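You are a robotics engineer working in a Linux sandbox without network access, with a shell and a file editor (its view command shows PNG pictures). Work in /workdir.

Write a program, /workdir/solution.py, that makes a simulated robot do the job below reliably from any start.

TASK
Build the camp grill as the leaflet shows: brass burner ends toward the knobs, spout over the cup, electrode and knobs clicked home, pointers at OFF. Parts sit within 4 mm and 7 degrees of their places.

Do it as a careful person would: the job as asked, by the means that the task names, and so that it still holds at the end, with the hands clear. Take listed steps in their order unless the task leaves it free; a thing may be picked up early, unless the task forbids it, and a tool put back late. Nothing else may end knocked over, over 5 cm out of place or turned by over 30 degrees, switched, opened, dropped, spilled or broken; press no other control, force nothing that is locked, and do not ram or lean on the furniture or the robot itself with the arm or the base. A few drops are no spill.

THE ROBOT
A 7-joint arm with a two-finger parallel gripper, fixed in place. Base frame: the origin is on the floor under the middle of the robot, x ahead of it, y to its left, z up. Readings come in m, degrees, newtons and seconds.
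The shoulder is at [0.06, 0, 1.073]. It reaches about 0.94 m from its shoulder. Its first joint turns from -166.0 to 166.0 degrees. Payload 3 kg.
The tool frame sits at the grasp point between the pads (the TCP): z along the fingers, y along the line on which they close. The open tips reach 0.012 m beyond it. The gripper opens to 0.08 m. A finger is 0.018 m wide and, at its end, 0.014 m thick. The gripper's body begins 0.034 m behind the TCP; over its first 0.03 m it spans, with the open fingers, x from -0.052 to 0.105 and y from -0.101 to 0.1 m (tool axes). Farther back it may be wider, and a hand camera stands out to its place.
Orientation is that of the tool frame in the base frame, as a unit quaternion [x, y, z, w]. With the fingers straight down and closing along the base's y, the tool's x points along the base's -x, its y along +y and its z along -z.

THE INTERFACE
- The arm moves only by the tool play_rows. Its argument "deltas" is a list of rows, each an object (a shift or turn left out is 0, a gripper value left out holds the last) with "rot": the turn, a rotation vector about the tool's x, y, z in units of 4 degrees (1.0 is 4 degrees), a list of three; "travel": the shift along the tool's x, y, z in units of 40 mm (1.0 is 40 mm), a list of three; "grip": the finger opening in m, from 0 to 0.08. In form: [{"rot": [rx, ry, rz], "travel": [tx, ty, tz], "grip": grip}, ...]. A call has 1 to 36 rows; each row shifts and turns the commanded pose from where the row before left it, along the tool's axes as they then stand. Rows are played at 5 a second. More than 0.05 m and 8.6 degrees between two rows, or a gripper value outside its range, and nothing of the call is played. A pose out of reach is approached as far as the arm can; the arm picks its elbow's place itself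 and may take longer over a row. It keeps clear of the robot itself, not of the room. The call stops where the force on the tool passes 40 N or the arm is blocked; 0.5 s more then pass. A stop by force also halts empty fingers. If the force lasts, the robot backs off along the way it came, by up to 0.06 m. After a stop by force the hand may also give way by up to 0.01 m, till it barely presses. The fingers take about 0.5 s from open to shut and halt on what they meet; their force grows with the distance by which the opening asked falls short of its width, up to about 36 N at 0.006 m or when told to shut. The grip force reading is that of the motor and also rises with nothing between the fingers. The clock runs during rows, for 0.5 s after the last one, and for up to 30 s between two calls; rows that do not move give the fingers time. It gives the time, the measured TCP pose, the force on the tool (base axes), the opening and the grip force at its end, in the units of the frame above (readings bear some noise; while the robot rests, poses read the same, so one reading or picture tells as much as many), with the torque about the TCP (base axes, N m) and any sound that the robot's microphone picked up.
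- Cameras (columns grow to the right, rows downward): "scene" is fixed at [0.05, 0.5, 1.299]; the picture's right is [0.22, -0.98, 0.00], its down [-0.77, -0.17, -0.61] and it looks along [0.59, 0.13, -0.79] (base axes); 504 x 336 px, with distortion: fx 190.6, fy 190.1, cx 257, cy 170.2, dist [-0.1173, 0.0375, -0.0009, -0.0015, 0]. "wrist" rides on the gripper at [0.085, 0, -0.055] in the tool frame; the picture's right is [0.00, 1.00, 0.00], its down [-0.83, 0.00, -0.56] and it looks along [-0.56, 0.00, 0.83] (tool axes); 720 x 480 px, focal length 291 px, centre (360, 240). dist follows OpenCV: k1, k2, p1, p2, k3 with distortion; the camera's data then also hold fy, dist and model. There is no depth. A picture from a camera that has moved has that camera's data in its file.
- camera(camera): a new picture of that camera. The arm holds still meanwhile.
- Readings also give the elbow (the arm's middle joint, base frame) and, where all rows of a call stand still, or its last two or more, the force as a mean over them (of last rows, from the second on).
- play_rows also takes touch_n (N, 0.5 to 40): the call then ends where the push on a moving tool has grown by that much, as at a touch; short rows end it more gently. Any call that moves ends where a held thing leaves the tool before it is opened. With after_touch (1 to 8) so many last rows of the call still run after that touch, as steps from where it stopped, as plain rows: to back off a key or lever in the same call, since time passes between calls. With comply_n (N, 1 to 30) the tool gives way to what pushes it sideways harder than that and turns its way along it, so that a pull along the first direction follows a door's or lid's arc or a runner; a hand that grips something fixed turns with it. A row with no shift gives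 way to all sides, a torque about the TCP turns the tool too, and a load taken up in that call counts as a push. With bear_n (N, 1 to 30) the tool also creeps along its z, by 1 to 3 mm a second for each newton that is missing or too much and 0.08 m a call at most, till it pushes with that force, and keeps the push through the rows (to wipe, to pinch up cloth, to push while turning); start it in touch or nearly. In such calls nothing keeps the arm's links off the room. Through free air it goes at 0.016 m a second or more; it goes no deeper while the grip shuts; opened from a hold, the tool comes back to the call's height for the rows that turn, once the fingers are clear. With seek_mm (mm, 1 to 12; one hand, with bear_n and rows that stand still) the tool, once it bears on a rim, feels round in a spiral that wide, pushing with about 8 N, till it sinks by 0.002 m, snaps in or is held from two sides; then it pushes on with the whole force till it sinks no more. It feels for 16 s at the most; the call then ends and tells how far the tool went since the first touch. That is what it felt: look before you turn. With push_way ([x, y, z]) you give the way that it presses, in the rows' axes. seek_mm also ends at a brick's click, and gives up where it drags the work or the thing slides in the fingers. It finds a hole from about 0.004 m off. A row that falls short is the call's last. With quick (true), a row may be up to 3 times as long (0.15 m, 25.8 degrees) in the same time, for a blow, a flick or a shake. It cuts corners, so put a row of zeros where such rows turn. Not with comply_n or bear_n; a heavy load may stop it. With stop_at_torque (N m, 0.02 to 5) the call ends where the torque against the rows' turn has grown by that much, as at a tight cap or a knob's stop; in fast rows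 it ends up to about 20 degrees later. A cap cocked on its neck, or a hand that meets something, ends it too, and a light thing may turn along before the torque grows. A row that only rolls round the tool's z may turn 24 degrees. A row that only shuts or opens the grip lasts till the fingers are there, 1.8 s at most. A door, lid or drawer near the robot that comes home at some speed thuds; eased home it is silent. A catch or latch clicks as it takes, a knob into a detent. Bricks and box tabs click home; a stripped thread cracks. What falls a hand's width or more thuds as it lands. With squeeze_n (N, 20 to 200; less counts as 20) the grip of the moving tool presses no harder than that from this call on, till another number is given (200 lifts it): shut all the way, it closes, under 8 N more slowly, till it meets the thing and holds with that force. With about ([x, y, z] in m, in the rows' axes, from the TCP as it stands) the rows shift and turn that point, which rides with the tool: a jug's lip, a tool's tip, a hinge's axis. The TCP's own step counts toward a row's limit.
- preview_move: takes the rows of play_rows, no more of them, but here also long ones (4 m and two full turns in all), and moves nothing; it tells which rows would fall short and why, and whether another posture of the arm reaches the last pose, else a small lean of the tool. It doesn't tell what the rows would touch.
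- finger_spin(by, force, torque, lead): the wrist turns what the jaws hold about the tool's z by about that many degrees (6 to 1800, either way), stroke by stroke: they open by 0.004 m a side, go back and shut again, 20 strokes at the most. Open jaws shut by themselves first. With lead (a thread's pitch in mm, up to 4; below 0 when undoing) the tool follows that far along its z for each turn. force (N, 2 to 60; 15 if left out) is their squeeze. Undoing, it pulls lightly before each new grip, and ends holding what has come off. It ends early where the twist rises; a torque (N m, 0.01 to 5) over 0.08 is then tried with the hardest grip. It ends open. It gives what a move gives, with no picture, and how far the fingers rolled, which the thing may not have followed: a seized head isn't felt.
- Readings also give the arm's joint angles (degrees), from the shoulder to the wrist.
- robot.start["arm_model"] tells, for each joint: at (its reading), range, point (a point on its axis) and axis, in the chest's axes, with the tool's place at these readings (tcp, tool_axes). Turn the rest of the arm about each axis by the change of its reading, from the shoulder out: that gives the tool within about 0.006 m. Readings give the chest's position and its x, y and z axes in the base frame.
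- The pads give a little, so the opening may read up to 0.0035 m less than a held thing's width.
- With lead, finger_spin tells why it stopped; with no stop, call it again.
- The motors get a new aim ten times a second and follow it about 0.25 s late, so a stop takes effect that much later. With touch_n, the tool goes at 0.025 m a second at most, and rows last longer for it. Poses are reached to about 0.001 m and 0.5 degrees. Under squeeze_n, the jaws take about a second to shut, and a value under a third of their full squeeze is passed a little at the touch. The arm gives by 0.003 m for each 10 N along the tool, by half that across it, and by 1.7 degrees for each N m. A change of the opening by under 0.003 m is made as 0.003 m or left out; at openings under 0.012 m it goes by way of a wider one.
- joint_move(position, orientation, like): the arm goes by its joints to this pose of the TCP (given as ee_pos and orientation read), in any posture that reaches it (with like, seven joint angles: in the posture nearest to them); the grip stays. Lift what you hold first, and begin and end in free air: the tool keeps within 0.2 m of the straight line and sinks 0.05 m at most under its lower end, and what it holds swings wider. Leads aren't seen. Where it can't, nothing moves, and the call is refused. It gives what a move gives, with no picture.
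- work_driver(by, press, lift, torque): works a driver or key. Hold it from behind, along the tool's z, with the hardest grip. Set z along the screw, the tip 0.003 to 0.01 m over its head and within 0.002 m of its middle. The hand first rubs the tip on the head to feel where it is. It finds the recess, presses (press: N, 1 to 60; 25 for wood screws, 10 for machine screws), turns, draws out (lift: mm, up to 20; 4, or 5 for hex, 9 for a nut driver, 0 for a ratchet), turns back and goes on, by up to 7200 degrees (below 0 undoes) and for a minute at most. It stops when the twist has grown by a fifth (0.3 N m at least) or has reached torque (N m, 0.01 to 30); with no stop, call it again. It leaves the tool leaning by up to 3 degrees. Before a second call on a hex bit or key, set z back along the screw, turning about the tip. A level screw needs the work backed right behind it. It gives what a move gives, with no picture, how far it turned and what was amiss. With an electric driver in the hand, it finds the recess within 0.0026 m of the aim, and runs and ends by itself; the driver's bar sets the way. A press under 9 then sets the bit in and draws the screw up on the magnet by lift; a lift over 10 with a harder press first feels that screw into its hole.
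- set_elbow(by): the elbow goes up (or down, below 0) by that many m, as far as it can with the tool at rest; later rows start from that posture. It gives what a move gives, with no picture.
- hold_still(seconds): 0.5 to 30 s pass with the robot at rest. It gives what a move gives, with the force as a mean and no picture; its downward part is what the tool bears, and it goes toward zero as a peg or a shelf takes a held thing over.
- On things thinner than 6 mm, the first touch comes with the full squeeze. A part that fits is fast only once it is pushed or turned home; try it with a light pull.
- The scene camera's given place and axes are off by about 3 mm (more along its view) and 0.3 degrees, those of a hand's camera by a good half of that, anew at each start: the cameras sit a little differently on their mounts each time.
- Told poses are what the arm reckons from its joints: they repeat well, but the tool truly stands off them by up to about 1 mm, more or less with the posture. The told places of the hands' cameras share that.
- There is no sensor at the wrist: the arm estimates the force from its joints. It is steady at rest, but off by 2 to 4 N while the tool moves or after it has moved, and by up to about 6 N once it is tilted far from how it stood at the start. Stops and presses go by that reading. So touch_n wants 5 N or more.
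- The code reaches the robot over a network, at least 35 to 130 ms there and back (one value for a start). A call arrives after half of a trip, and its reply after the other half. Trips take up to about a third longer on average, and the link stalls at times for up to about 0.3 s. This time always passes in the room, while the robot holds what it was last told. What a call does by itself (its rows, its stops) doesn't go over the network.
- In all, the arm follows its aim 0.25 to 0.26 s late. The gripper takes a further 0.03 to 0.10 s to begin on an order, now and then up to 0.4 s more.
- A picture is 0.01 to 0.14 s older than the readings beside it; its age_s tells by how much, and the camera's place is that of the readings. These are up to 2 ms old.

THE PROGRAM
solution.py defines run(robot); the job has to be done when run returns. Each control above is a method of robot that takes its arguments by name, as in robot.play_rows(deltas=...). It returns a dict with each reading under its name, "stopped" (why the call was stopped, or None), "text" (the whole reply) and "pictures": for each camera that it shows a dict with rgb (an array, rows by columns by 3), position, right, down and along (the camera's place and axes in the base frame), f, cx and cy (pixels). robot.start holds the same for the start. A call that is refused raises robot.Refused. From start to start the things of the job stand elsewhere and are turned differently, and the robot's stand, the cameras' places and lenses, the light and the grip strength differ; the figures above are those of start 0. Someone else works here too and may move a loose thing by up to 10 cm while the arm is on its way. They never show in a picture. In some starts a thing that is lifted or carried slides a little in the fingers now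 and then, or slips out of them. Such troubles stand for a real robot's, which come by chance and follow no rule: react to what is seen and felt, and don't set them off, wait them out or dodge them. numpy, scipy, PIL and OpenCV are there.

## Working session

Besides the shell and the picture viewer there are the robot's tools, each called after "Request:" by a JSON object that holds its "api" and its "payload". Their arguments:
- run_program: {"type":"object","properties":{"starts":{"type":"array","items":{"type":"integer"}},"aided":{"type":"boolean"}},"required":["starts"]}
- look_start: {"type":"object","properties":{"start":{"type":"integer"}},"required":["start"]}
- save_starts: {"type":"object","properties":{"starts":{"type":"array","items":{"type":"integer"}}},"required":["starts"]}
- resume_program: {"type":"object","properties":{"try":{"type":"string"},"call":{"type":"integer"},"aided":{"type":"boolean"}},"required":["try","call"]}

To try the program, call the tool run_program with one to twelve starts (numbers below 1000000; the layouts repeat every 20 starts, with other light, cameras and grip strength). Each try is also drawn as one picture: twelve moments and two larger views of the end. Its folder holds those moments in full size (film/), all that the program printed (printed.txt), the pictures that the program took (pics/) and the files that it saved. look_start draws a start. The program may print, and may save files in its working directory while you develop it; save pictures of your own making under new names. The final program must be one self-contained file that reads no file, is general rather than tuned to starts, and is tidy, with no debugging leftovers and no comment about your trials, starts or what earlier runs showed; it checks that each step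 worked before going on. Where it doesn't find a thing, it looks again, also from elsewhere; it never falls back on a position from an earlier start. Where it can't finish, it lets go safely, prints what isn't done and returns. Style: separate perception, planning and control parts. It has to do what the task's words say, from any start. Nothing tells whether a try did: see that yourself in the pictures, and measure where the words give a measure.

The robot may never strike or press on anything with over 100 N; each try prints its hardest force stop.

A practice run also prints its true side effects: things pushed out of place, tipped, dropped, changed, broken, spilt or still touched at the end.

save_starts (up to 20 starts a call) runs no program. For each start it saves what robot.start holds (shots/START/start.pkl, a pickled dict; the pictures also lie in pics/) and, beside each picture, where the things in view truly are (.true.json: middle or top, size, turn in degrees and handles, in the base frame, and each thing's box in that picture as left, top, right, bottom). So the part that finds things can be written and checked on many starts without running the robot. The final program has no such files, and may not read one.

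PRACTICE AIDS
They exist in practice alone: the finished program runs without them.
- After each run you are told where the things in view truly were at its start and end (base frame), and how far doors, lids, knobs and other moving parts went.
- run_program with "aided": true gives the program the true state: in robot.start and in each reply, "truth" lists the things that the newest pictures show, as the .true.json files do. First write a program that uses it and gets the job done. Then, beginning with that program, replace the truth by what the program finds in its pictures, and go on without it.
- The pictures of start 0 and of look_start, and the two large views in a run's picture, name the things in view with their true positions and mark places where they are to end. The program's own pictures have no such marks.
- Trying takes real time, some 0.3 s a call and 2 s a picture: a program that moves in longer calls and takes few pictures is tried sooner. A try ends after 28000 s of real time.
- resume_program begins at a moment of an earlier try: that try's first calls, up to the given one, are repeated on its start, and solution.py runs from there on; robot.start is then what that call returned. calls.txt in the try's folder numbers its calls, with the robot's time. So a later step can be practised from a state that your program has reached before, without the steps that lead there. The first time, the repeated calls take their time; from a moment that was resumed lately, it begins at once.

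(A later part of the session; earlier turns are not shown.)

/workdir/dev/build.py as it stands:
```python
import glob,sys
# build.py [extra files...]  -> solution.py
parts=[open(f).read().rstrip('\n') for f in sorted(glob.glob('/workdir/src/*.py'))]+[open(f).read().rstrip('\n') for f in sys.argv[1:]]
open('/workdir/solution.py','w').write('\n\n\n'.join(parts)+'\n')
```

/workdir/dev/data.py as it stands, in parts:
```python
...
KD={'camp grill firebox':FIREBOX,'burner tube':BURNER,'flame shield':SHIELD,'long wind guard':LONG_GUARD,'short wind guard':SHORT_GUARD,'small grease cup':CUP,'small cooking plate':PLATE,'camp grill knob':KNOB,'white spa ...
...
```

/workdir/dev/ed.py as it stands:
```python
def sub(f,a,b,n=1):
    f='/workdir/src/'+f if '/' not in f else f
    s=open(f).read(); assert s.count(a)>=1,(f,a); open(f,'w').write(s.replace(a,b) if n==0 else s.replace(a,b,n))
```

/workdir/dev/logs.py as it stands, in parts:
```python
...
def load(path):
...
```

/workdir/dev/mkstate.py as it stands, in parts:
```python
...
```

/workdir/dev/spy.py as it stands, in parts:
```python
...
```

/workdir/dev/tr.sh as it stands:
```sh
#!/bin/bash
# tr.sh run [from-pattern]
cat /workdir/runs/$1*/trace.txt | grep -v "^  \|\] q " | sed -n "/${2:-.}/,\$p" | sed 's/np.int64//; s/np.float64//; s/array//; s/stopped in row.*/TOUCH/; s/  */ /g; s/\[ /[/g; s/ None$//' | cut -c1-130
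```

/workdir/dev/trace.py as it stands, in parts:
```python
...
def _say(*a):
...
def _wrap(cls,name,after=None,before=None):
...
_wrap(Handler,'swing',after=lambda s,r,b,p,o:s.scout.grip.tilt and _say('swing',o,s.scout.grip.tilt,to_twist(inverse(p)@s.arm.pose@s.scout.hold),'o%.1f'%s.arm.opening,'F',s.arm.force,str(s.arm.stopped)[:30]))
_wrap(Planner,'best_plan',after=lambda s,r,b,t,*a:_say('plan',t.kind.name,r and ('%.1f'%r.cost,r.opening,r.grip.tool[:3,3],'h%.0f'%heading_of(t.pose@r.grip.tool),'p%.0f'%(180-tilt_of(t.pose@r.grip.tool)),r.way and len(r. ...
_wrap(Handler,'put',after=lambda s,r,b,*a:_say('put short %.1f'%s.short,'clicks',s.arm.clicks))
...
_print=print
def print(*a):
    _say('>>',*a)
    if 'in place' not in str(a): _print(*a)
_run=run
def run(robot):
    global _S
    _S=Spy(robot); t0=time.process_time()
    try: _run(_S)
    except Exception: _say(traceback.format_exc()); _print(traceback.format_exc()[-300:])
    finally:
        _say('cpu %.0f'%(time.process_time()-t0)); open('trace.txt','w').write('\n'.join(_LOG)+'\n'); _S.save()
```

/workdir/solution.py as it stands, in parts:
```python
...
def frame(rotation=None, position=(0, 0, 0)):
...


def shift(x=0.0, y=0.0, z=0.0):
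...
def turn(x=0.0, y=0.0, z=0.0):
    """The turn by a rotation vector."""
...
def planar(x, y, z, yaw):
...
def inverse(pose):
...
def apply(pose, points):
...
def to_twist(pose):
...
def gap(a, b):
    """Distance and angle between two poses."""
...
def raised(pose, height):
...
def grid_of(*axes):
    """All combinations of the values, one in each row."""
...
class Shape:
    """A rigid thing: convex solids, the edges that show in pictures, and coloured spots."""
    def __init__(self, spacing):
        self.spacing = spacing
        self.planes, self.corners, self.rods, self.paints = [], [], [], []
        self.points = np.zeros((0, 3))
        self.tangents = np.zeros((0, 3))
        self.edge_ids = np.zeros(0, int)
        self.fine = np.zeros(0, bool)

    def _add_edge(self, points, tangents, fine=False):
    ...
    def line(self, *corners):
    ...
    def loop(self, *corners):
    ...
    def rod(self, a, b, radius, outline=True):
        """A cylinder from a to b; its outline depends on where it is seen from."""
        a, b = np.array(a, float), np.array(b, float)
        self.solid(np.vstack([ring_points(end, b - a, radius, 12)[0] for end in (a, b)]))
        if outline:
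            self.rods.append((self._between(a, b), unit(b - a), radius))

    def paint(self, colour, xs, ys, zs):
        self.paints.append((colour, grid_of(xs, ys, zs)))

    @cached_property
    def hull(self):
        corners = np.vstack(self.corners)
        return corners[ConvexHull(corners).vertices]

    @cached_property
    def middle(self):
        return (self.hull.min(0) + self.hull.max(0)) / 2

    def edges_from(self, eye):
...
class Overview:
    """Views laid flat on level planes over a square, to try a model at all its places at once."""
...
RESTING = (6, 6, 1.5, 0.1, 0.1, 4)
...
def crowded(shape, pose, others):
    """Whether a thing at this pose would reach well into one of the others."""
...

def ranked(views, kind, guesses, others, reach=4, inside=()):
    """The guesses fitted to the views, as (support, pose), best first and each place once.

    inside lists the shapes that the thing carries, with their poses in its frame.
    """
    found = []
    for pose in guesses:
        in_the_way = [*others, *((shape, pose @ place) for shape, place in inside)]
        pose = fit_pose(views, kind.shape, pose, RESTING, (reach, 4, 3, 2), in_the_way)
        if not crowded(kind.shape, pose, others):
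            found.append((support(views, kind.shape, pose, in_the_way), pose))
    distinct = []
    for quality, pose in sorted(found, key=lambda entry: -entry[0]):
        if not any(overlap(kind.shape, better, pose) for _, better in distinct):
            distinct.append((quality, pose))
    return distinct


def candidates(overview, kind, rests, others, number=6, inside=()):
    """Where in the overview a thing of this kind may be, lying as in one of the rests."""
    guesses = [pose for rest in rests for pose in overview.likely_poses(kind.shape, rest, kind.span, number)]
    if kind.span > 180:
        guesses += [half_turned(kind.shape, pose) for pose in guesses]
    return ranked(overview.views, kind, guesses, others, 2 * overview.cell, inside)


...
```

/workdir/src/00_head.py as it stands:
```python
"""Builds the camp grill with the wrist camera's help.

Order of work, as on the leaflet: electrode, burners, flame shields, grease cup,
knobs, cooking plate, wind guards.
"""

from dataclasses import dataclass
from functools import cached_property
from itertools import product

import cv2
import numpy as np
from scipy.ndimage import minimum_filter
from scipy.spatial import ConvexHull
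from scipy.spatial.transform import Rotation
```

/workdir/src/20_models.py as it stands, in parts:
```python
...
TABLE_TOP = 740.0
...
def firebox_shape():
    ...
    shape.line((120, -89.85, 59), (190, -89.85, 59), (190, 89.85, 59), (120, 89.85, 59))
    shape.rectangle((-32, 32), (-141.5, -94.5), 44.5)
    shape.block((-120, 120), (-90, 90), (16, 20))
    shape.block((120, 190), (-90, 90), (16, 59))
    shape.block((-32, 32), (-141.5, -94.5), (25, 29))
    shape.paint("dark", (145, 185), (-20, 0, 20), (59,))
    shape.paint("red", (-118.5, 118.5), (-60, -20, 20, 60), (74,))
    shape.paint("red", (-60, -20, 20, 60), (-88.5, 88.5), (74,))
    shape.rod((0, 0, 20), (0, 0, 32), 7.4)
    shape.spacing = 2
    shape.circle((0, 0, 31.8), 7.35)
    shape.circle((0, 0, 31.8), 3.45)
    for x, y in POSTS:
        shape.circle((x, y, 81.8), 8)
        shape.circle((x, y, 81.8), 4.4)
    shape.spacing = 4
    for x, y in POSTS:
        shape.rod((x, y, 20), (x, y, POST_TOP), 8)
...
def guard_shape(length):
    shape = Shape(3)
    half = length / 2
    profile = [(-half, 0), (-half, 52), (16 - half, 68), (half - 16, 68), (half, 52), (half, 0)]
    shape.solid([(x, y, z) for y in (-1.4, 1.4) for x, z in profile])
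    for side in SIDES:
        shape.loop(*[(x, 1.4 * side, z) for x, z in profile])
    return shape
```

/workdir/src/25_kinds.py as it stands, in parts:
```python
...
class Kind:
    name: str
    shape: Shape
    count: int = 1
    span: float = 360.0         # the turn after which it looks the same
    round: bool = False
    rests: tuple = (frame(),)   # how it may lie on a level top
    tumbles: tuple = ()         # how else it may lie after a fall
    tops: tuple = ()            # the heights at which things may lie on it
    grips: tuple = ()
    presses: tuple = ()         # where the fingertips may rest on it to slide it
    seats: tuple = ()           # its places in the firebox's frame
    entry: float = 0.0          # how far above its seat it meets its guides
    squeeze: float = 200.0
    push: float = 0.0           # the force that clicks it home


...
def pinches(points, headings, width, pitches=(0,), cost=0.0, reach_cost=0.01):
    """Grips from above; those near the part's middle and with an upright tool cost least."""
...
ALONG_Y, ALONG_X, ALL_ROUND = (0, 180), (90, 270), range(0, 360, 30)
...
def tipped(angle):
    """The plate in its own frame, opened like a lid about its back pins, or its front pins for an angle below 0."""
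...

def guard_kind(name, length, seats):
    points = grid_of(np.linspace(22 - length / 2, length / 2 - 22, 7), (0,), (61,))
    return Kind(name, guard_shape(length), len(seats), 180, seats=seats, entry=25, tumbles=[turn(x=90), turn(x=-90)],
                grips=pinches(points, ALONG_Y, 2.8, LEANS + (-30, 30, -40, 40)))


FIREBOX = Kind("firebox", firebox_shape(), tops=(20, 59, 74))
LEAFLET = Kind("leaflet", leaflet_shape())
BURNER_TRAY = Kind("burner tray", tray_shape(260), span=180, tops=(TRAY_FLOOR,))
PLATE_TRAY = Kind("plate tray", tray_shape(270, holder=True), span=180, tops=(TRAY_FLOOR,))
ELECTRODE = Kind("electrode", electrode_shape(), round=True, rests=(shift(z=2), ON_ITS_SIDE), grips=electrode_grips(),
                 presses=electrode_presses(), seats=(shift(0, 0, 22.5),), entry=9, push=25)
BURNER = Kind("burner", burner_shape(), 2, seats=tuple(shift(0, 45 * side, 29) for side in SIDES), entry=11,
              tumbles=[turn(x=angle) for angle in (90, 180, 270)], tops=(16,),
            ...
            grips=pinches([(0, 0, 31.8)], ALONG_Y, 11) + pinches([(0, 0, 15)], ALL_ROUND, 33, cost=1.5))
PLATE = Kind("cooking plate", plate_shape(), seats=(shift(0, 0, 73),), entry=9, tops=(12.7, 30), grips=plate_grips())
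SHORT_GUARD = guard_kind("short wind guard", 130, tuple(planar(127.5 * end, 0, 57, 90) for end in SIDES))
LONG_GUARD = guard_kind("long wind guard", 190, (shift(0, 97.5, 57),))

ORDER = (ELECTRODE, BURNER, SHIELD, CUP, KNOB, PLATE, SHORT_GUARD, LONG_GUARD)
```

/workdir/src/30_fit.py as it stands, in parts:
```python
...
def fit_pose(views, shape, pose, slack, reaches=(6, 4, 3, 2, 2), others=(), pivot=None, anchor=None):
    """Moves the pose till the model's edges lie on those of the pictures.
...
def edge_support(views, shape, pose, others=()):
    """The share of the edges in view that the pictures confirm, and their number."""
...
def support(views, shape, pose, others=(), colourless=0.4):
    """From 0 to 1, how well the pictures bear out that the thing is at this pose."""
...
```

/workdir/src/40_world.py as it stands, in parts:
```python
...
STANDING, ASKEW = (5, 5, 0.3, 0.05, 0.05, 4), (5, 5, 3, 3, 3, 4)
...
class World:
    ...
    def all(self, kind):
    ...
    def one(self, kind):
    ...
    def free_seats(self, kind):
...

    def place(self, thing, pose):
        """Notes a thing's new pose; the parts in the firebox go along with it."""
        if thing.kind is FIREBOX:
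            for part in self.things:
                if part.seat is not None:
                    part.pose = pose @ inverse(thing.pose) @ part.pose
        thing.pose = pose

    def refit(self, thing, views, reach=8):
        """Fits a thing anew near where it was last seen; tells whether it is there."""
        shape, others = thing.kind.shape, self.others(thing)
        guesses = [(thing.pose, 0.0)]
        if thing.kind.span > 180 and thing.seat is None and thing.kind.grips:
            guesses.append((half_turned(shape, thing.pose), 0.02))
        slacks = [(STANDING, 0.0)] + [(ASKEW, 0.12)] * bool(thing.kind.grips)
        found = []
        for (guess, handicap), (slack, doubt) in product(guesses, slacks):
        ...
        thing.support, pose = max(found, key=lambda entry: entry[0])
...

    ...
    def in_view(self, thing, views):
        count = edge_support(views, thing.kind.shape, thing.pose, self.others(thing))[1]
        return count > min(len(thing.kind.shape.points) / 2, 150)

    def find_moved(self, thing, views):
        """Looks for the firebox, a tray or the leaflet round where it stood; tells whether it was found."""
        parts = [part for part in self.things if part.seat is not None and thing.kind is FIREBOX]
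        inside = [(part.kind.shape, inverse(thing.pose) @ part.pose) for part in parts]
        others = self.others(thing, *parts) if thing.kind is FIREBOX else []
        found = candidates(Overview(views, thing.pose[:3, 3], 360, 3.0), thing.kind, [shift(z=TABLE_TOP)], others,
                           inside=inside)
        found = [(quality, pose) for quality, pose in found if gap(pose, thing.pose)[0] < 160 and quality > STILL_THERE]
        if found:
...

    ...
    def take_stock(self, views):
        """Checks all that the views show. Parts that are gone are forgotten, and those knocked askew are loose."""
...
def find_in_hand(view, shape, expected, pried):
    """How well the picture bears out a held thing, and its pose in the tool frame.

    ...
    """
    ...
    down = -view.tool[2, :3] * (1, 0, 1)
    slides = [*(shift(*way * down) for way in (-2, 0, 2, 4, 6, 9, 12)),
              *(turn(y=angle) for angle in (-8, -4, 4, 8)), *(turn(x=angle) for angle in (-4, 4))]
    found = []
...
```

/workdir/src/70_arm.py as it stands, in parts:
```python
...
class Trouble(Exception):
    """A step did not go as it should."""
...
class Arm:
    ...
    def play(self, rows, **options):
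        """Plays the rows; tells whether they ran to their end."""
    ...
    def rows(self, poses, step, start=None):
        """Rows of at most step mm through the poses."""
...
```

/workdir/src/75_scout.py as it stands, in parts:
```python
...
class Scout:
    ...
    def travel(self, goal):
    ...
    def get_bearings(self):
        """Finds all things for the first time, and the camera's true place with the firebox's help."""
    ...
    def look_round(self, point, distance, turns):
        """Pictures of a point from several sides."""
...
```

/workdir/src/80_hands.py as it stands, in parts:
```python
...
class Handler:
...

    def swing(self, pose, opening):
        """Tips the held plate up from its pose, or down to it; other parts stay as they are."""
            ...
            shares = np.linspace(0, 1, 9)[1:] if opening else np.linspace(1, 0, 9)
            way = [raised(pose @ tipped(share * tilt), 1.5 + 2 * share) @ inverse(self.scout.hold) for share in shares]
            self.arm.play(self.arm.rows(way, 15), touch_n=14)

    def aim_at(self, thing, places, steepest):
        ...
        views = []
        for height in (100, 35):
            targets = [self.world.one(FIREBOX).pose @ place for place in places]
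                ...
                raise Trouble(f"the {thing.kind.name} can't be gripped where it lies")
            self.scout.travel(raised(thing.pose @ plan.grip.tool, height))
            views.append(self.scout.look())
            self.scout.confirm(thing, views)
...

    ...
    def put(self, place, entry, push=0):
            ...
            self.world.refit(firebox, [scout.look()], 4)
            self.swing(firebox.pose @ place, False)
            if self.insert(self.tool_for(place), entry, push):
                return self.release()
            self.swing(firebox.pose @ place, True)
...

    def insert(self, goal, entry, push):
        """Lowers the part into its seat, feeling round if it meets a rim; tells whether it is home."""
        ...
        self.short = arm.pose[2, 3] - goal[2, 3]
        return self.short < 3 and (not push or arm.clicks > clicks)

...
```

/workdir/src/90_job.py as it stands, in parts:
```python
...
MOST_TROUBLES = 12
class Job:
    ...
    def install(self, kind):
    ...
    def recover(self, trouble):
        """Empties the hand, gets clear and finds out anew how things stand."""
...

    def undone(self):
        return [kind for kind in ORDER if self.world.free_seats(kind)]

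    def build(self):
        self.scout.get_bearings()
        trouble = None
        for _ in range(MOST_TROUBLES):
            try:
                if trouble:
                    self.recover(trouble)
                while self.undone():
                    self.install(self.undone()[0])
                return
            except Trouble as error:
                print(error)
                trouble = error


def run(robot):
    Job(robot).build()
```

View /workdir/tmp/a.png

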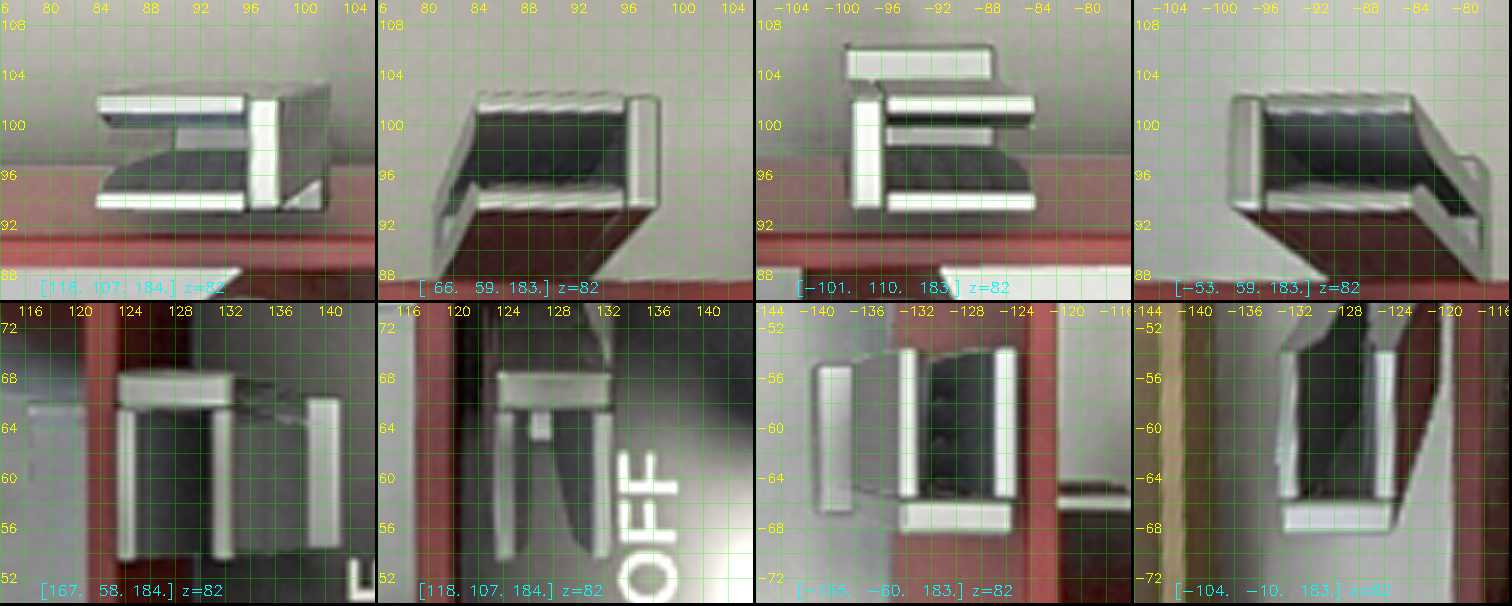

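```bash
cd /workdir/dev && python3 - <<'E'
from ed import sub
sub('20_models.py','''        shape.loop(*[(x, 1.4 * side, z) for x, z in profile])
    return shape''','''        shape.loop(*[(x, 1.35 * side, z) for x, z in profile])
    shape.spacing = 0.08        # seen edge-on, only the corners tell where it is along its length
    for x, z in profile[1:-1]:
        shape.line((x, -0.8, z), (x, 0.8, z))
    return shape''')
sub('25_kinds.py','''    squeeze: float = 200.0
''','''    way_in: tuple = ()          # the poses through which it goes into its guides, in the seat's frame
    aside: float = 0.0          # how far from the side the first close look is taken
    squeeze: float = 200.0
''')
s=open('/workdir/src/25_kinds.py').read()
a=s.index('def guard_kind('); b=s.index('FIREBOX = Kind')
s=s[:a]+'''def guard_kind(name, length, seats):
    """A guard has little play lengthwise: one corner goes in first and is slid to its channel's end."""
    corner = shift(length / 2)
    slanted = corner @ turn(y=np.degrees(7 / length)) @ inverse(corner)
    way_in = [shift(x, 0, z) @ slanted for x, z in ((-3, 26), (-3, 18), (2.2, 18))] + [shift(2.2, 0, 10), shift(0, 0, 8)]
    points = grid_of(np.linspace(22 - length / 2, length / 2 - 22, 7), (0,), (61,))
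    grips = [grip for pitch in (12, 22, 0, -12, 32, -22, 42)
             for grip in pinches(points, ALONG_Y, 2.8, (pitch,), (abs(pitch - 12) - abs(pitch)) / 30, 0.025)]
    return Kind(name, guard_shape(length), len(seats), 180, seats=seats, entry=22, way_in=way_in, aside=60,
                tumbles=[turn(x=90), turn(x=-90)], grips=grips)


'''+s[b:]
s=s.replace('planar(127.5 * end, 0, 57, 90)','planar(127.7 * end, 0, 60, 90)').replace('shift(0, 97.5, 57)','shift(0, 97.8, 60)').replace('seats=(shift(0, 0, 73),)','seats=(shift(0, 0, 73.3),)')
open('/workdir/src/25_kinds.py','w').write(s)
sub('80_hands.py','''    def swing(self''','''    def guide(self, poses, step, touch):
        """Takes the held part through the poses."""
        self.arm.play(self.arm.rows([pose @ inverse(self.scout.hold) for pose in poses], step), touch_n=touch)

    def swing(self''')
sub('80_hands.py','''            way = [raised(pose @ tipped(share * tilt), 1.5 + 2 * share) @ inverse(self.scout.hold) for share in shares]
            self.arm.play(self.arm.rows(way, 15), touch_n=14)
''','''            self.guide([raised(pose @ tipped(share * tilt), 1.5 + 2 * share) for share in shares], 15, 14)
''')
sub('80_hands.py','''        for height in (100, 35):''','''        for height, aside in ((100, thing.kind.aside), (35, 0)):''')
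sub('80_hands.py','''            self.scout.travel(raised(thing.pose @ plan.grip.tool, height))
''','''            above = raised(thing.pose @ plan.grip.tool, height)
            self.scout.travel(above @ shift(y=-np.copysign(aside, above[:2, 1] @ above[:2, 3])))
''')
sub('80_hands.py','''            self.swing(firebox.pose @ place, False)
''','''            self.swing(firebox.pose @ place, False)
            self.guide([firebox.pose @ place @ pose for pose in scout.load.kind.way_in], 1.5, 12)
''')
sub('80_hands.py','''        return self.short < 3 and''','''        return -4 < self.short < max(3, entry / 3) and''')
s=open('trace.py').read()
s=s.replace("_wrap(Planner,'best_plan'","_wrap(Handler,'guide',after=lambda s,r,b,p,*a:len(p)==5 and _say('guide',to_twist(inverse(p[-1])@s.arm.pose@s.scout.hold),'F',s.arm.force,str(s.arm.stopped)[:30]))\n_wrap(Planner,'best_plan'",1)
open('trace.py','w').write(s)
E
cat > ../tmp/g3.py <<'E'
import sys; sys.path.insert(0,'/workdir/dev')
from data import *
V,L=load('018')
for i,k,j in ((9,SHORT_GUARD,9),(10,SHORT_GUARD,9),(11,SHORT_GUARD,9),(15,SHORT_GUARD,15),(16,SHORT_GUARD,15),(17,SHORT_GUARD,15),(21,LONG_GUARD,21),(22,LONG_GUARD,21),(23,LONG_GUARD,21),(25,LONG_GUARD,21)):
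    v=V[i]; h=L['views'][j]['load'][2]
    s,p=find_in_hand(v,k.shape,h,0); print(i,'%.2f'%s,to_twist(p@inverse(h)))
for i,k in ((7,SHORT_GUARD),(13,SHORT_GUARD),(19,LONG_GUARD)):
    W=[(n,p) for n,p,_ in L['views'][i]['world']]; KN={k.name:k for k in KD.values()}
    n,p=min([w for w in W if w[0]==k.name],key=lambda w:gap(w[1],V[i+1].tool)[0])
    used=min([w[1] for w in L['views'][i+1]['world'] if w[0]==k.name],key=lambda w:gap(w,V[i+1].tool)[0])
    for vs in ([V[i]],V[i:i+2]):
        q=fit_pose(vs,k.shape,p,STANDING,(8,5.5,3,2,2)); print(i,'%.2f'%support(vs,k.shape,q),to_twist(inverse(p)@q),q[:3,3])
E
python3 ../tmp/g3.py; cd ..; python3 dev/mkstate.py 018 6;  python3 dev/build.py dev/spy.py dev/trace.py dev/state.py; sed -n 435,440p runs/018*/calls.txt; head -3 runs/018*/calls.txt
```

```text
9 0.83 [ 0.97 -0.17 -0.45 -0.01 -0.16 -0.04]
10 0.87 [ 1.05 -0.15 -0.75 -0.1   0.13 -0.04]
11 0.87 [ 0.97 -0.15 -0.63 -0.12  0.15 -0.02]
15 0.85 [ 1.   -0.18 -0.91  0.02 -0.06 -0.03]
16 0.85 [ 0.97 -0.19 -0.89  0.07 -0.02  0.13]
17 0.87 [ 1.01 -0.19 -0.91  0.04 -0.    0.07]
21 0.71 [-0.04 -0.05  0.06 -0.04 -0.03 -0.2 ]
22 0.68 [-0.04 -0.08  0.07 -0.01 -0.02 -0.2 ]
23 0.65 [ 0.   -0.42  6.96 -0.08 -0.2   0.09]
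25 0.65 [-0.19 -0.43  6.63 -0.08  0.09  0.09]
7 0.81 [ 0.3  -0.58  0.37  0.   -0.01 -0.2 ] [802.42 179.93 743.23]
7 0.83 [ 0.44 -0.63  0.48  0.04 -0.01 -0.18] [802.48 179.8  743.34]
13 0.70 [ 0.06 -1.32  0.07 -0.01  0.   -0.44] [799.91 233.91 742.6 ]
13 0.79 [-0.01 -1.02  0.85  0.   -0.01 -0.21] [800.07 234.17 743.38]
19 0.85 [ 0.55  0.03 -0.1  -0.    0.01  0.17] [359.03 676.47 743.48]
19 0.86 [ 0.53 -0.01  0.08  0.    0.02  0.14] [358.99 676.46 743.66]
resume at call 38 [('firebox', None), ('leaflet', None), ('plate tra', None), ('burner tr', None), ('long wind', None), ('short win', None), ('short win', None), ('electrode', 0), ('burner', 0), ('burner', 1), ('flame shi', 0), ('flame shi', 1), ('grease cu', 0), ('knob', 1), ('knob', 0), ('cooking p', 0)]
435 596.4 s camera
436 597.9 s play_rows
437 598.2 s preview_move
438 602.0 s play_rows
439 603.1 s set_elbow
440 604.2 s hold_still
1 0.8 s play_rows
2 1.6 s play_rows
3 4.9 s play_rows
```

```bash
cd /workdir/dev && python3 - <<'E'
from ed import sub
sub('40_world.py','''(-2, 0, 2, 4, 6, 9, 12)),
''','''(-2, 0, 2, 4, 6, 9, 12)), *(shift(way) for way in (-3, -1.5, 1.5, 3)),
''')
E
python3 ../tmp/g3.py | head -10; cd ..; python3 dev/build.py dev/spy.py dev/trace.py dev/state.py
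```

```text
9 0.83 [ 0.97 -0.17 -0.45 -0.01 -0.16 -0.04]
10 0.87 [ 1.05 -0.15 -0.75 -0.1   0.13 -0.04]
11 0.87 [ 0.97 -0.15 -0.63 -0.12  0.15 -0.02]
15 0.85 [ 1.   -0.18 -0.91  0.02 -0.06 -0.03]
16 0.85 [ 0.97 -0.19 -0.89  0.07 -0.02  0.13]
17 0.87 [ 1.01 -0.19 -0.91  0.04 -0.    0.07]
21 0.71 [-0.04 -0.05  0.06 -0.04 -0.03 -0.2 ]
22 0.68 [-0.04 -0.08  0.07 -0.01 -0.02 -0.2 ]
23 0.65 [ 0.   -0.42  6.96 -0.08 -0.2   0.09]
25 0.65 [-0.19 -0.43  6.63 -0.08  0.09  0.09]
```

Request:
{"api": "resume_program", "payload": {"try": "018_start6", "call": 434, "aided": true}}

```text
start 6: the program ran to its end; ended at 746 s after 106 calls; force stops 0; side effects: none; picture: runs/019_start6/film.png
truly, at the start (base frame, m): camp grill firebox middle [0.506, 0.351, 0.781], turned 134.0 degrees; burner tube middle [0.621, 0.027, 0.752], turned -45.0 degrees; flame shield middle [0.7, 0.106, 0.753], turned -45.0 degrees; burner tube middle [0.657, 0.063, 0.752], turned -45.0 degrees; flame shield middle [0.75, 0.155, 0.753], turned -45.0 degrees; long wind guard middle [0.359, 0.677, 0.778], turned -45.0 degrees; short wind guard middle [0.8, 0.235, 0.778], turned -45.0 degrees; short wind guard middle [0.803, 0.18, 0.778], turned -45.0 degrees; small grease cup middle [0.224, 0.419, 0.762], turned -45.0 degrees; small cooking plate middle [0.266, 0.584, 0.759], turned -45.0 degrees; camp grill knob middle [0.092, 0.552, 0.758], turned -45.0 degrees; camp grill knob middle [0.137, 0.506, 0.758], turned -45.0 degrees; white spark electrode middle [0.176, 0.467, 0.768], turned -45.0 degrees; camp grill plate tray middle [0.258, 0.576, 0.751], turned -45.0 degrees
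truly, at the end (base frame, m): camp grill firebox middle [0.505, 0.351, 0.781], turned 134.0 degrees; long wind guard middle [0.44, 0.252, 0.834], turned -47.0 degrees; short wind guard middle [0.599, 0.227, 0.834], turned 44.0 degrees; short wind guard middle [0.423, 0.412, 0.834], turned 43.0 degrees; small cooking plate middle [0.516, 0.325, 0.829], turned 134.0 degrees; burner tray middle [0.714, 0.12, 0.751], turned -45.0 degrees; camp grill plate tray middle [0.259, 0.577, 0.751], turned -45.0 degrees; camp grill leaflet middle [0.681, 0.591, 0.873], turned -38.0 degrees
```

```bash
cd /workdir && dev/tr.sh 019 | grep -v plan; cd dev;  python3 ov.py 019 5 0.9 190,0,530,480 4 5 6 17 18
```

```text
[8|v1] refit short wind guard 0.82 [0.4 -0.6 0.6 0. -0. -0.1] z743.4
[12|v2] refit short wind guard 0.81 [0. -0.1 0.3 0.1 0.1 0. ] z743.8
[15|v2] sink 6 err [0.9 -0.2 5.8] [-0.1 0. -0.2] F [0.3 -1.8 -0.2]
[16|v2] sink 0 err [-0. 0. 0.1] [-0. 0. 0.3] F [0.2 -0.1 0.8]
[21|v3] hold 0.90 [-0. -0.2 -0.1 0. -0. 0. ] o2.2 F [0. -1.1 -0.4]
[25|v4] hold 0.90 [0.1 0.1 -0. -0.1 0.1 -0.1] o2.2 F [0.7 -1.4 -1. ]
[27|v4] sink 32 err [0.6 1.3 32.2] [0.2 -0. -0.1] F [-1. -1.1 -0.6]
[29|v5] hold 0.89 [-0. -0. 0. -0. -0. 0.] o2.2 F [-1.1 -1.1 -0.6]
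[29|v5] refit firebox 0.58 [0.2 -0.5 -0.1 -0. 0. -0. ] z739.3
[30|v5] guide [-0.7 0.1 0.6 0.3 0. 0.2] F [-0.5 -1.1 -0.6]
[32|v5] sink -5 err [-0. 0.7 0.9] [0.3 0.1 0.4] F [-0.8 -1. 1.2] TOUCH
[35|v5] put short 0.9 clicks 0
[37|v6] refit firebox 0.64 [0. 0.3 -0.2 -0. 0. 0. ] z739.1
[37|v6] refit short wind guard 0.95 [-0.2 -0.1 -0. 0. 0. 0.1] z800.2
[37|v6] >> short wind guard in place
[37|v6] seat short wind guard [-0.6 -0.3 1.1]
[42|v7] refit short wind guard 0.77 [0.4 -0.7 0.3 0. -0. -0.4] z742.9
[46|v8] refit short wind guard 0.79 [-0.2 -0.4 0.6 0. 0. -0. ] z743.4
[49|v8] sink 6 err [-0.2 -0.5 5.7] [0.5 0.1 -0.1] F [0.1 -1.5 -0.2]
[50|v8] sink 0 err [-0.3 0.4 0.2] [-0.1 -0.1 -0.1] F [0.4 -0.7 0.7]
[55|v9] hold 0.89 [-0.3 -0.2 -0.3 0. 0. 0. ] o2.2 F [-0.5 -2.1 -1.6]
[59|v10] hold 0.82 [0.1 -0. 0.1 -0. 0.1 0. ] o2.2 F [0.7 -1.6 -1.7]
[61|v10] sink 32 err [-0.1 0.2 31.3] [-0.2 0.1 -0. ] F [0.7 -1.2 -0.8]
[63|v11] hold 0.87 [0. 0. 0. -0. 0. -0.1] o2.2 F [0.7 -1.4 -0.8]
[63|v11] refit firebox 0.67 [0.4 0.2 0. 0. -0. 0.1] z739.1
[64|v11] guide [0.9 -0.9 1.1 -0.4 -0.1 0.1] F [-0.2 -0.9 -0.8]
[66|v11] sink -5 err [0.2 0.1 1.2] [0.1 -0. 0.1] F [0. -1. 1.1] TOUCH
[69|v11] put short 1.2 clicks 0
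[71|v12] refit firebox 0.70 [0.2 -0.2 0. 0. 0. -0.1] z739.2
[71|v12] refit short wind guard 0.88 [0.2 0.1 -0.3 -0. 0. 0. ] z800.1
[71|v12] >> short wind guard in place
[71|v12] seat short wind guard [-0.4 0.2 0.9]
[77|v13] refit long wind guard 0.79 [-0.3 0.3 -0.2 0. 0. -0.1] z743.3
[81|v14] refit long wind guard 0.83 [0.9 -0.1 0.4 0. 0.1 0.1] z743.7
[84|v14] sink 6 err [-0.2 0.3 6.6] [0.1 -0.4 0. ] F [0.1 0.3 0.2]
[85|v14] sink 0 err [1.2 -0.1 -1.3] [-0.1 0.2 0.1] F [0.7 0.3 -1.3]
[90|v15] hold 0.78 [0.2 -0. 0. -0. -0.1 -0.2] o2.2 F [0. -0.6 -2.4]
[94|v16] hold 0.83 [-0.1 -0. -0. 0.1 -0.1 0.1] o2.2 F [0.8 0.4 -1.6]
[96|v16] sink 32 err [-0.2 0. 32.3] [-0.1 0.2 -0. ] F [0.4 0.5 -1.8]
[98|v17] hold 0.85 [-0. -0. 0. -0. -0. -0.1] o2.2 F [0.3 0.5 -1.7]
[98|v17] refit firebox 0.03 [0. 0. 0. 0. 0. 0.] z739.2
[99|v17] guide [-0.3 -0.1 -0.6 0. 0.3 -0.1] F [1. 0.1 -0.8]
[101|v17] sink -5 err [-0.1 -0.1 1.3] [-0. 0.2 -0. ] F [-0.1 0. -0.2] TOUCH
[104|v17] put short 1.3 clicks 0
[106|v18] refit firebox 0.46 [0.7 -0.4 -0. -0. 0. -0.3] z739.2
[106|v18] refit long wind guard 0.71 [-0.2 0.5 0.1 0. 0. -0.6] z800.4
[106|v18] >> long wind guard in place
[106|v18] seat long wind guard [-1.1 0.1 1.4]
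[106|v18] cpu 5
```

View /workdir/tmp/a.png

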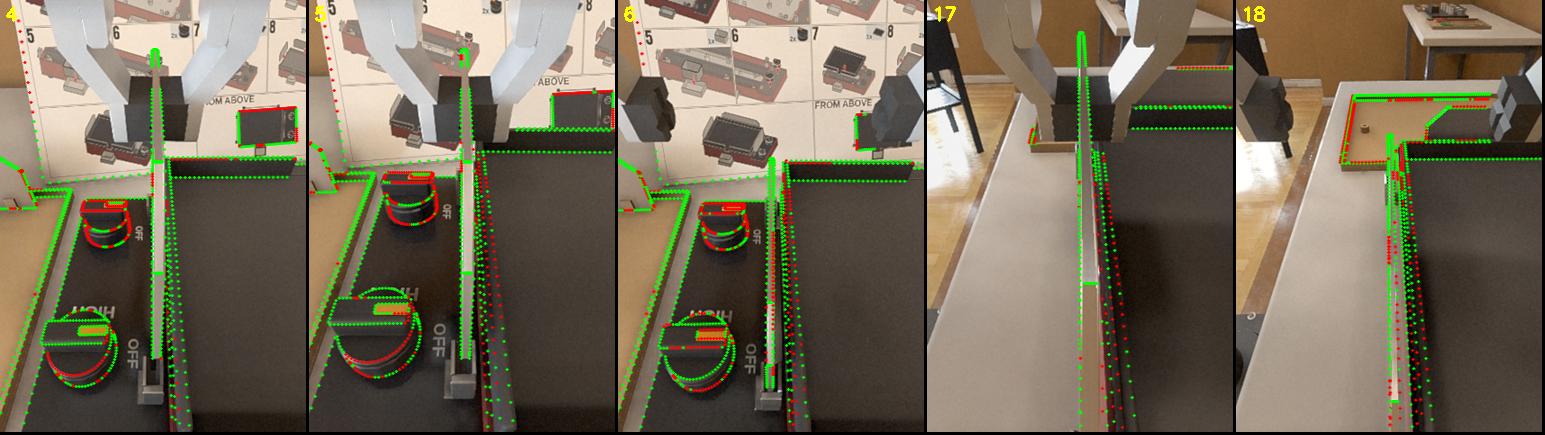

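```bash
cd /workdir/dev && python3 - <<'E'
from ed import sub
sub('00_head.py','from dataclasses import dataclass','from dataclasses import dataclass, replace')
sub('10_geometry.py','''        self.edge_ids = np.zeros(0, int)
''','''        self.edge_ids = np.zeros(0, int)
''')
sub('10_geometry.py','''    @cached_property
    def hull(self):''','''    def attach(self, other, pose, with_marks):
        """Takes in the solids of another shape, and its edges and colours if asked."""
        self.planes += [planes @ inverse(pose) for planes in other.planes]
        self.corners += [apply(pose, corners) for corners in other.corners]
        if with_marks:
            self._add_edge(apply(pose, other.points), other.tangents @ pose[:3, :3].T, other.fine)
            self.rods += [(apply(pose, core), pose[:3, :3] @ axis, radius) for core, axis, radius in other.rods]
            self.paints += [(colour, apply(pose, points)) for colour, points in other.paints]

    @cached_property
    def hull(self):''')
sub('20_models.py','''    shape.rod((0, 0, 20), (0, 0, 32), 7.4)
''','''    shape.paint("red", (-70, -50, 50, 70), (-90, 90), (45,))
    shape.paint("red", (-120,), (-30, 0, 30), (45,))
    shape.rod((0, 0, 20), (0, 0, 32), 7.4)
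''')
sub('35_search.py','''def ranked(views, kind, guesses, others, reach=4, inside=()):
    """The guesses fitted to the views, as (support, pose), best first and each place once.

    inside lists the shapes that the thing carries, with their poses in its frame.
    """
    found = []
    for pose in guesses:
        in_the_way = [*others, *((shape, pose @ place) for shape, place in inside)]
        pose = fit_pose(views, kind.shape, pose, RESTING, (reach, 4, 3, 2), in_the_way)
        if not crowded(kind.shape, pose, others):
            found.append((support(views, kind.shape, pose, in_the_way), pose))''','''def ranked(views, kind, guesses, others, reach=4):
    """The guesses fitted to the views, as (support, pose), best first and each place once."""
    found = []
    for pose in guesses:
        pose = fit_pose(views, kind.shape, pose, RESTING, (reach, 4, 3, 2), others)
        if not crowded(kind.shape, pose, others):
            found.append((support(views, kind.shape, pose, others), pose))''')
sub('35_search.py','others, number=6, inside=()):','others, number=6):')
sub('35_search.py','2 * overview.cell, inside)','2 * overview.cell)')
sub('40_world.py','''    def place(self, thing, pose):
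        """Notes a thing's new pose; the parts in the firebox go along with it."""
        if thing.kind is FIREBOX:
            for part in self.things:
                if part.seat is not None:
                    part.pose = pose @ inverse(thing.pose) @ part.pose
        thing.pose = pose
''','''    def seated_in(self, thing):
        return [part for part in self.things if part.seat is not None and thing.kind is FIREBOX]

    def place(self, thing, pose):
        """Notes a thing's new pose; the parts in the firebox go along with it."""
        for part in self.seated_in(thing):
            part.pose = pose @ inverse(thing.pose) @ part.pose
        thing.pose = pose

    def scene(self, thing):
        """The thing's shape, and what else there is. The firebox is one body with the parts in it."""
        parts, shape = self.seated_in(thing), Shape(4)
        for part in [thing, *parts]:
            shape.attach(part.kind.shape, inverse(thing.pose) @ part.pose, part is thing or part.kind is PLATE)
        return shape, self.others(thing, *parts)
''')
sub('40_world.py','''        shape, others = thing.kind.shape, self.others(thing)
        guesses''','''        shape, others = self.scene(thing)
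        guesses''')
sub('40_world.py','''        count = edge_support(views, thing.kind.shape, thing.pose, self.others(thing))[1]
        return count > min(len(thing.kind.shape.points) / 2, 150)''','''        shape, others = self.scene(thing)
        return edge_support(views, shape, thing.pose, others)[1] > min(len(shape.points) / 2, 150)''')
sub('40_world.py','''        parts = [part for part in self.things if part.seat is not None and thing.kind is FIREBOX]
        inside = [(part.kind.shape, inverse(thing.pose) @ part.pose) for part in parts]
        others = self.others(thing, *parts) if thing.kind is FIREBOX else []
        found = candidates(Overview(views, thing.pose[:3, 3], 360, 3.0), thing.kind, [shift(z=TABLE_TOP)], others,
                           inside=inside)
''','''        shape, others = self.scene(thing)
        found = candidates(Overview(views, thing.pose[:3, 3], 360, 3.0), replace(thing.kind, shape=shape),
                           [shift(z=TABLE_TOP)], others if thing.kind is FIREBOX else [])
''')
s=open('/workdir/src/90_job.py').read()
a=s.index('    def undone(')
s=s[:a]+'''    def undone(self):
        return [kind for kind in ORDER if self.world.free_seats(kind)]

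    def inspect(self):
        """Looks the grill over from three sides; parts that don't sit right are loose again."""
        self.world.take_stock(self.scout.look_round(self.world.one(FIREBOX).middle, 230, (-70, 70, 0)))
        if self.undone():
            raise Trouble(f"the {self.undone()[0].name} is out of place")

    def build(self):
        trouble = None
        for _ in range(MOST_TROUBLES):
            try:
                if not self.world.all(FIREBOX):
                    self.scout.get_bearings()
                elif trouble:
                    self.recover(trouble)
                while self.undone():
                    self.install(self.undone()[0])
                return self.inspect()
            except (Trouble, self.arm.robot.Refused) as error:
                print(error)
                trouble = error


def run(robot):
    Job(robot).build()
'''
open('/workdir/src/90_job.py','w').write(s)
s=open('trace.py').read()
s=s.replace("    if 'in place' not in str(a): _print(*a)\n","")
s=s.replace("        _say('cpu %.0f'","        _print([l.split('>> ')[1][4:] for l in _LOG if '>> ' in l and 'in place' not in l][:5])\n        _say('cpu %.0f'")
open('trace.py','w').write(s)
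E
cd ..; python3 dev/build.py dev/spy.py dev/trace.py
```

```text
(no output)
```

Request:
{"api": "run_program", "payload": {"starts": [0,1,4,12], "aided": true}}

```text
start 0: the program ran to its end; ended at 351 s after 218 calls; force stops 0; side effects: none; picture: runs/020_start0/film.png
truly, at the start (base frame, m): camp grill firebox middle [0.476, 0.411, 0.781], turned -140.0 degrees; burner tube middle [0.621, 0.098, 0.752], turned -45.0 degrees; flame shield middle [0.7, 0.177, 0.753], turned -45.0 degrees; burner tube middle [0.657, 0.134, 0.752], turned -45.0 degrees; flame shield middle [0.75, 0.226, 0.753], turned -45.0 degrees; long wind guard middle [0.359, 0.747, 0.778], turned -45.0 degrees; short wind guard middle [0.8, 0.305, 0.778], turned -45.0 degrees; short wind guard middle [0.803, 0.251, 0.778], turned -45.0 degrees; small grease cup middle [0.224, 0.49, 0.762], turned -45.0 degrees; small cooking plate middle [0.266, 0.655, 0.759], turned -45.0 degrees; camp grill knob middle [0.092, 0.622, 0.758], turned -45.0 degrees; camp grill knob middle [0.137, 0.577, 0.758], turned -45.0 degrees; white spark electrode middle [0.16, 0.538, 0.75], turned 22.0 degrees
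truly, at the end (base frame, m): camp grill firebox middle [0.476, 0.411, 0.781], turned -140.0 degrees; flame shield middle [0.7, 0.177, 0.753], turned -45.0 degrees; flame shield middle [0.75, 0.226, 0.753], turned -45.0 degrees; long wind guard middle [0.36, 0.75, 0.778], turned -45.0 degrees; short wind guard middle [0.8, 0.305, 0.778], turned -45.0 degrees; short wind guard middle [0.803, 0.251, 0.778], turned -45.0 degrees; small grease cup middle [0.226, 0.493, 0.762], turned -45.0 degrees; small cooking plate middle [0.268, 0.658, 0.759], turned -45.0 degrees; camp grill knob middle [0.094, 0.624, 0.758], turned -45.0 degrees; camp grill knob middle [0.149, 0.608, 0.758], turned -43.0 degrees; white spark electrode middle [0.343, 0.46, 0.747], turned 42.0 degrees; camp grill plate tray middle [0.26, 0.65, 0.751], turned -45.0 degrees; camp grill leaflet middle [0.672, 0.665, 0.873], turned -39.0 degrees; burner tray middle [0.714, 0.191, 0.751], turned -45.0 degrees
['electrode is not where it was', 'electrode is not where it was', 'electrode is not where it was', 'electrode is not where it was', 'electrode is not where it was']

start 1: the program ran to its end; ended at 1073 s after 743 calls; force stops 0; side effects: none; picture: runs/020_start1/film.png
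truly, at the start (base frame, m): camp grill firebox middle [0.445, 0.368, 0.781], turned -47.0 degrees; burner tube middle [0.585, 0.062, 0.752], turned -45.0 degrees; flame shield middle [0.665, 0.141, 0.753], turned -45.0 degrees; burner tube middle [0.622, 0.098, 0.752], turned -45.0 degrees; flame shield middle [0.714, 0.191, 0.753], turned -45.0 degrees; long wind guard middle [0.323, 0.712, 0.778], turned -45.0 degrees; short wind guard middle [0.765, 0.27, 0.778], turned -45.0 degrees; short wind guard middle [0.767, 0.216, 0.778], turned -45.0 degrees; small grease cup middle [0.189, 0.455, 0.762], turned -45.0 degrees; small cooking plate middle [0.231, 0.619, 0.759], turned -45.0 degrees; camp grill knob middle [0.057, 0.587, 0.758], turned -45.0 degrees; camp grill knob middle [0.105, 0.56, 0.758], turned -39.0 degrees; white spark electrode middle [0.147, 0.521, 0.75], turned -145.0 degrees; burner tray middle [0.679, 0.156, 0.751], turned -45.0 degrees
truly, at the end (base frame, m): camp grill firebox middle [0.442, 0.366, 0.781], turned -48.0 degrees; long wind guard middle [0.323, 0.712, 0.778], turned -45.0 degrees; short wind guard middle [0.766, 0.268, 0.778], turned -45.0 degrees; short wind guard middle [0.353, 0.494, 0.834], turned 42.0 degrees; small grease cup middle [0.349, 0.32, 0.787], turned -48.0 degrees; small cooking plate middle [0.432, 0.393, 0.829], turned -48.0 degrees; camp grill knob middle [0.581, 0.305, 0.816], turned -49.0 degrees; camp grill knob middle [0.514, 0.245, 0.816], turned -48.0 degrees; burner tray middle [0.679, 0.155, 0.751], turned -45.0 degrees; camp grill leaflet middle [0.76, 0.533, 0.873], turned -37.0 degrees
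['short wind guard did not go in', 'knob may not sit right', 'knob may not sit right', 'knob may not sit right', 'knob may not sit right']

start 4: the program ran to its end; ended at 258 s after 150 calls; force stops 0; side effects: none; picture: runs/020_start4/film.png
truly, at the start (base frame, m): camp grill firebox middle [0.402, 0.337, 0.781], turned -45.0 degrees; burner tube middle [0.55, 0.027, 0.752], turned -45.0 degrees; flame shield middle [0.629, 0.106, 0.753], turned -45.0 degrees; burner tube middle [0.586, 0.063, 0.752], turned -45.0 degrees; flame shield middle [0.679, 0.156, 0.753], turned -45.0 degrees; long wind guard middle [0.288, 0.677, 0.778], turned -45.0 degrees; short wind guard middle [0.73, 0.235, 0.778], turned -45.0 degrees; short wind guard middle [0.732, 0.18, 0.778], turned -45.0 degrees; small grease cup middle [0.211, 0.456, 0.762], turned 20.0 degrees; small cooking plate middle [0.145, 0.65, 0.76], turned 133.0 degrees; camp grill knob middle [0.037, 0.551, 0.758], turned -28.0 degrees; camp grill knob middle [0.066, 0.506, 0.758], turned -45.0 degrees; white spark electrode middle [0.097, 0.481, 0.75], turned -56.0 degrees; burner tray middle [0.643, 0.12, 0.751], turned -45.0 degrees
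truly, at the end (base frame, m): camp grill firebox middle [0.402, 0.337, 0.781], turned -45.0 degrees; burner tube middle [0.55, 0.027, 0.752], turned -45.0 degrees; flame shield middle [0.629, 0.106, 0.753], turned -45.0 degrees; burner tube middle [0.586, 0.063, 0.752], turned -45.0 degrees; flame shield middle [0.679, 0.156, 0.753], turned -45.0 degrees; long wind guard middle [0.279, 0.655, 0.778], turned -41.0 degrees; short wind guard middle [0.73, 0.235, 0.778], turned -45.0 degrees; short wind guard middle [0.732, 0.18, 0.778], turned -45.0 degrees; small grease cup middle [0.219, 0.43, 0.762], turned 25.0 degrees; small cooking plate middle [0.138, 0.617, 0.76], turned 138.0 degrees; camp grill knob middle [0.038, 0.511, 0.758], turned -23.0 degrees; camp grill knob middle [0.069, 0.469, 0.758], turned -41.0 degrees; white spark electrode middle [0.095, 0.462, 0.75], turned -43.0 degrees; camp grill plate tray middle [0.185, 0.548, 0.751], turned -41.0 degrees
['electrode is not where it was', "electrode can't be gripped where it lies", "electrode can't be gripped where it lies", "electrode can't be gripped where it lies", "electrode can't be gripped where it lies"]

start 12: the program ran to its end; ended at 812 s after 505 calls; force stops 0; side effects: none; picture: runs/020_start12/film.png
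truly, at the start (base frame, m): camp grill firebox middle [0.314, 0.373, 0.781], turned -45.0 degrees; burner tube middle [0.444, 0.062, 0.752], turned -45.0 degrees; flame shield middle [0.523, 0.141, 0.753], turned -45.0 degrees; burner tube middle [0.48, 0.098, 0.752], turned -45.0 degrees; flame shield middle [0.573, 0.191, 0.753], turned -45.0 degrees; long wind guard middle [0.182, 0.712, 0.778], turned -45.0 degrees; short wind guard middle [0.624, 0.27, 0.778], turned -45.0 degrees; short wind guard middle [0.626, 0.216, 0.778], turned -45.0 degrees; small grease cup middle [0.047, 0.455, 0.762], turned -45.0 degrees; small cooking plate middle [0.089, 0.619, 0.759], turned -45.0 degrees; camp grill knob middle [-0.085, 0.587, 0.758], turned -45.0 degrees; camp grill knob middle [-0.021, 0.544, 0.758], turned 128.0 degrees; white spark electrode middle [-0.001, 0.503, 0.768], turned -45.0 degrees; camp grill leaflet middle [0.487, 0.644, 0.873], turned -41.0 degrees; camp grill plate tray middle [0.081, 0.612, 0.751], turned -45.0 degrees
truly, at the end (base frame, m): camp grill firebox middle [0.314, 0.373, 0.781], turned -45.0 degrees; burner tube middle [0.275, 0.373, 0.777], turned -45.0 degrees; flame shield middle [0.339, 0.437, 0.801], turned -45.0 degrees; burner tube middle [0.34, 0.436, 0.777], turned -45.0 degrees; flame shield middle [0.276, 0.373, 0.801], turned -45.0 degrees; long wind guard middle [0.182, 0.712, 0.778], turned -45.0 degrees; short wind guard middle [0.624, 0.27, 0.778], turned -45.0 degrees; short wind guard middle [0.626, 0.216, 0.778], turned -45.0 degrees; small grease cup middle [0.223, 0.322, 0.787], turned -46.0 degrees; small cooking plate middle [0.089, 0.619, 0.759], turned -45.0 degrees; camp grill knob middle [0.426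, 0.291, 0.814], turned -47.0 degrees; camp grill knob middle [0.392, 0.256, 0.816], turned -45.0 degrees; white spark electrode middle [0.307, 0.405, 0.784], turned -92.0 degrees; burner tray middle [0.537, 0.155, 0.751], turned -45.0 degrees; camp grill leaflet middle [0.487, 0.644, 0.873], turned -41.0 degrees
['rt slipped from the fingers', 'nob was found', 'nob was found', 'nob was found', 'nob was found']
```

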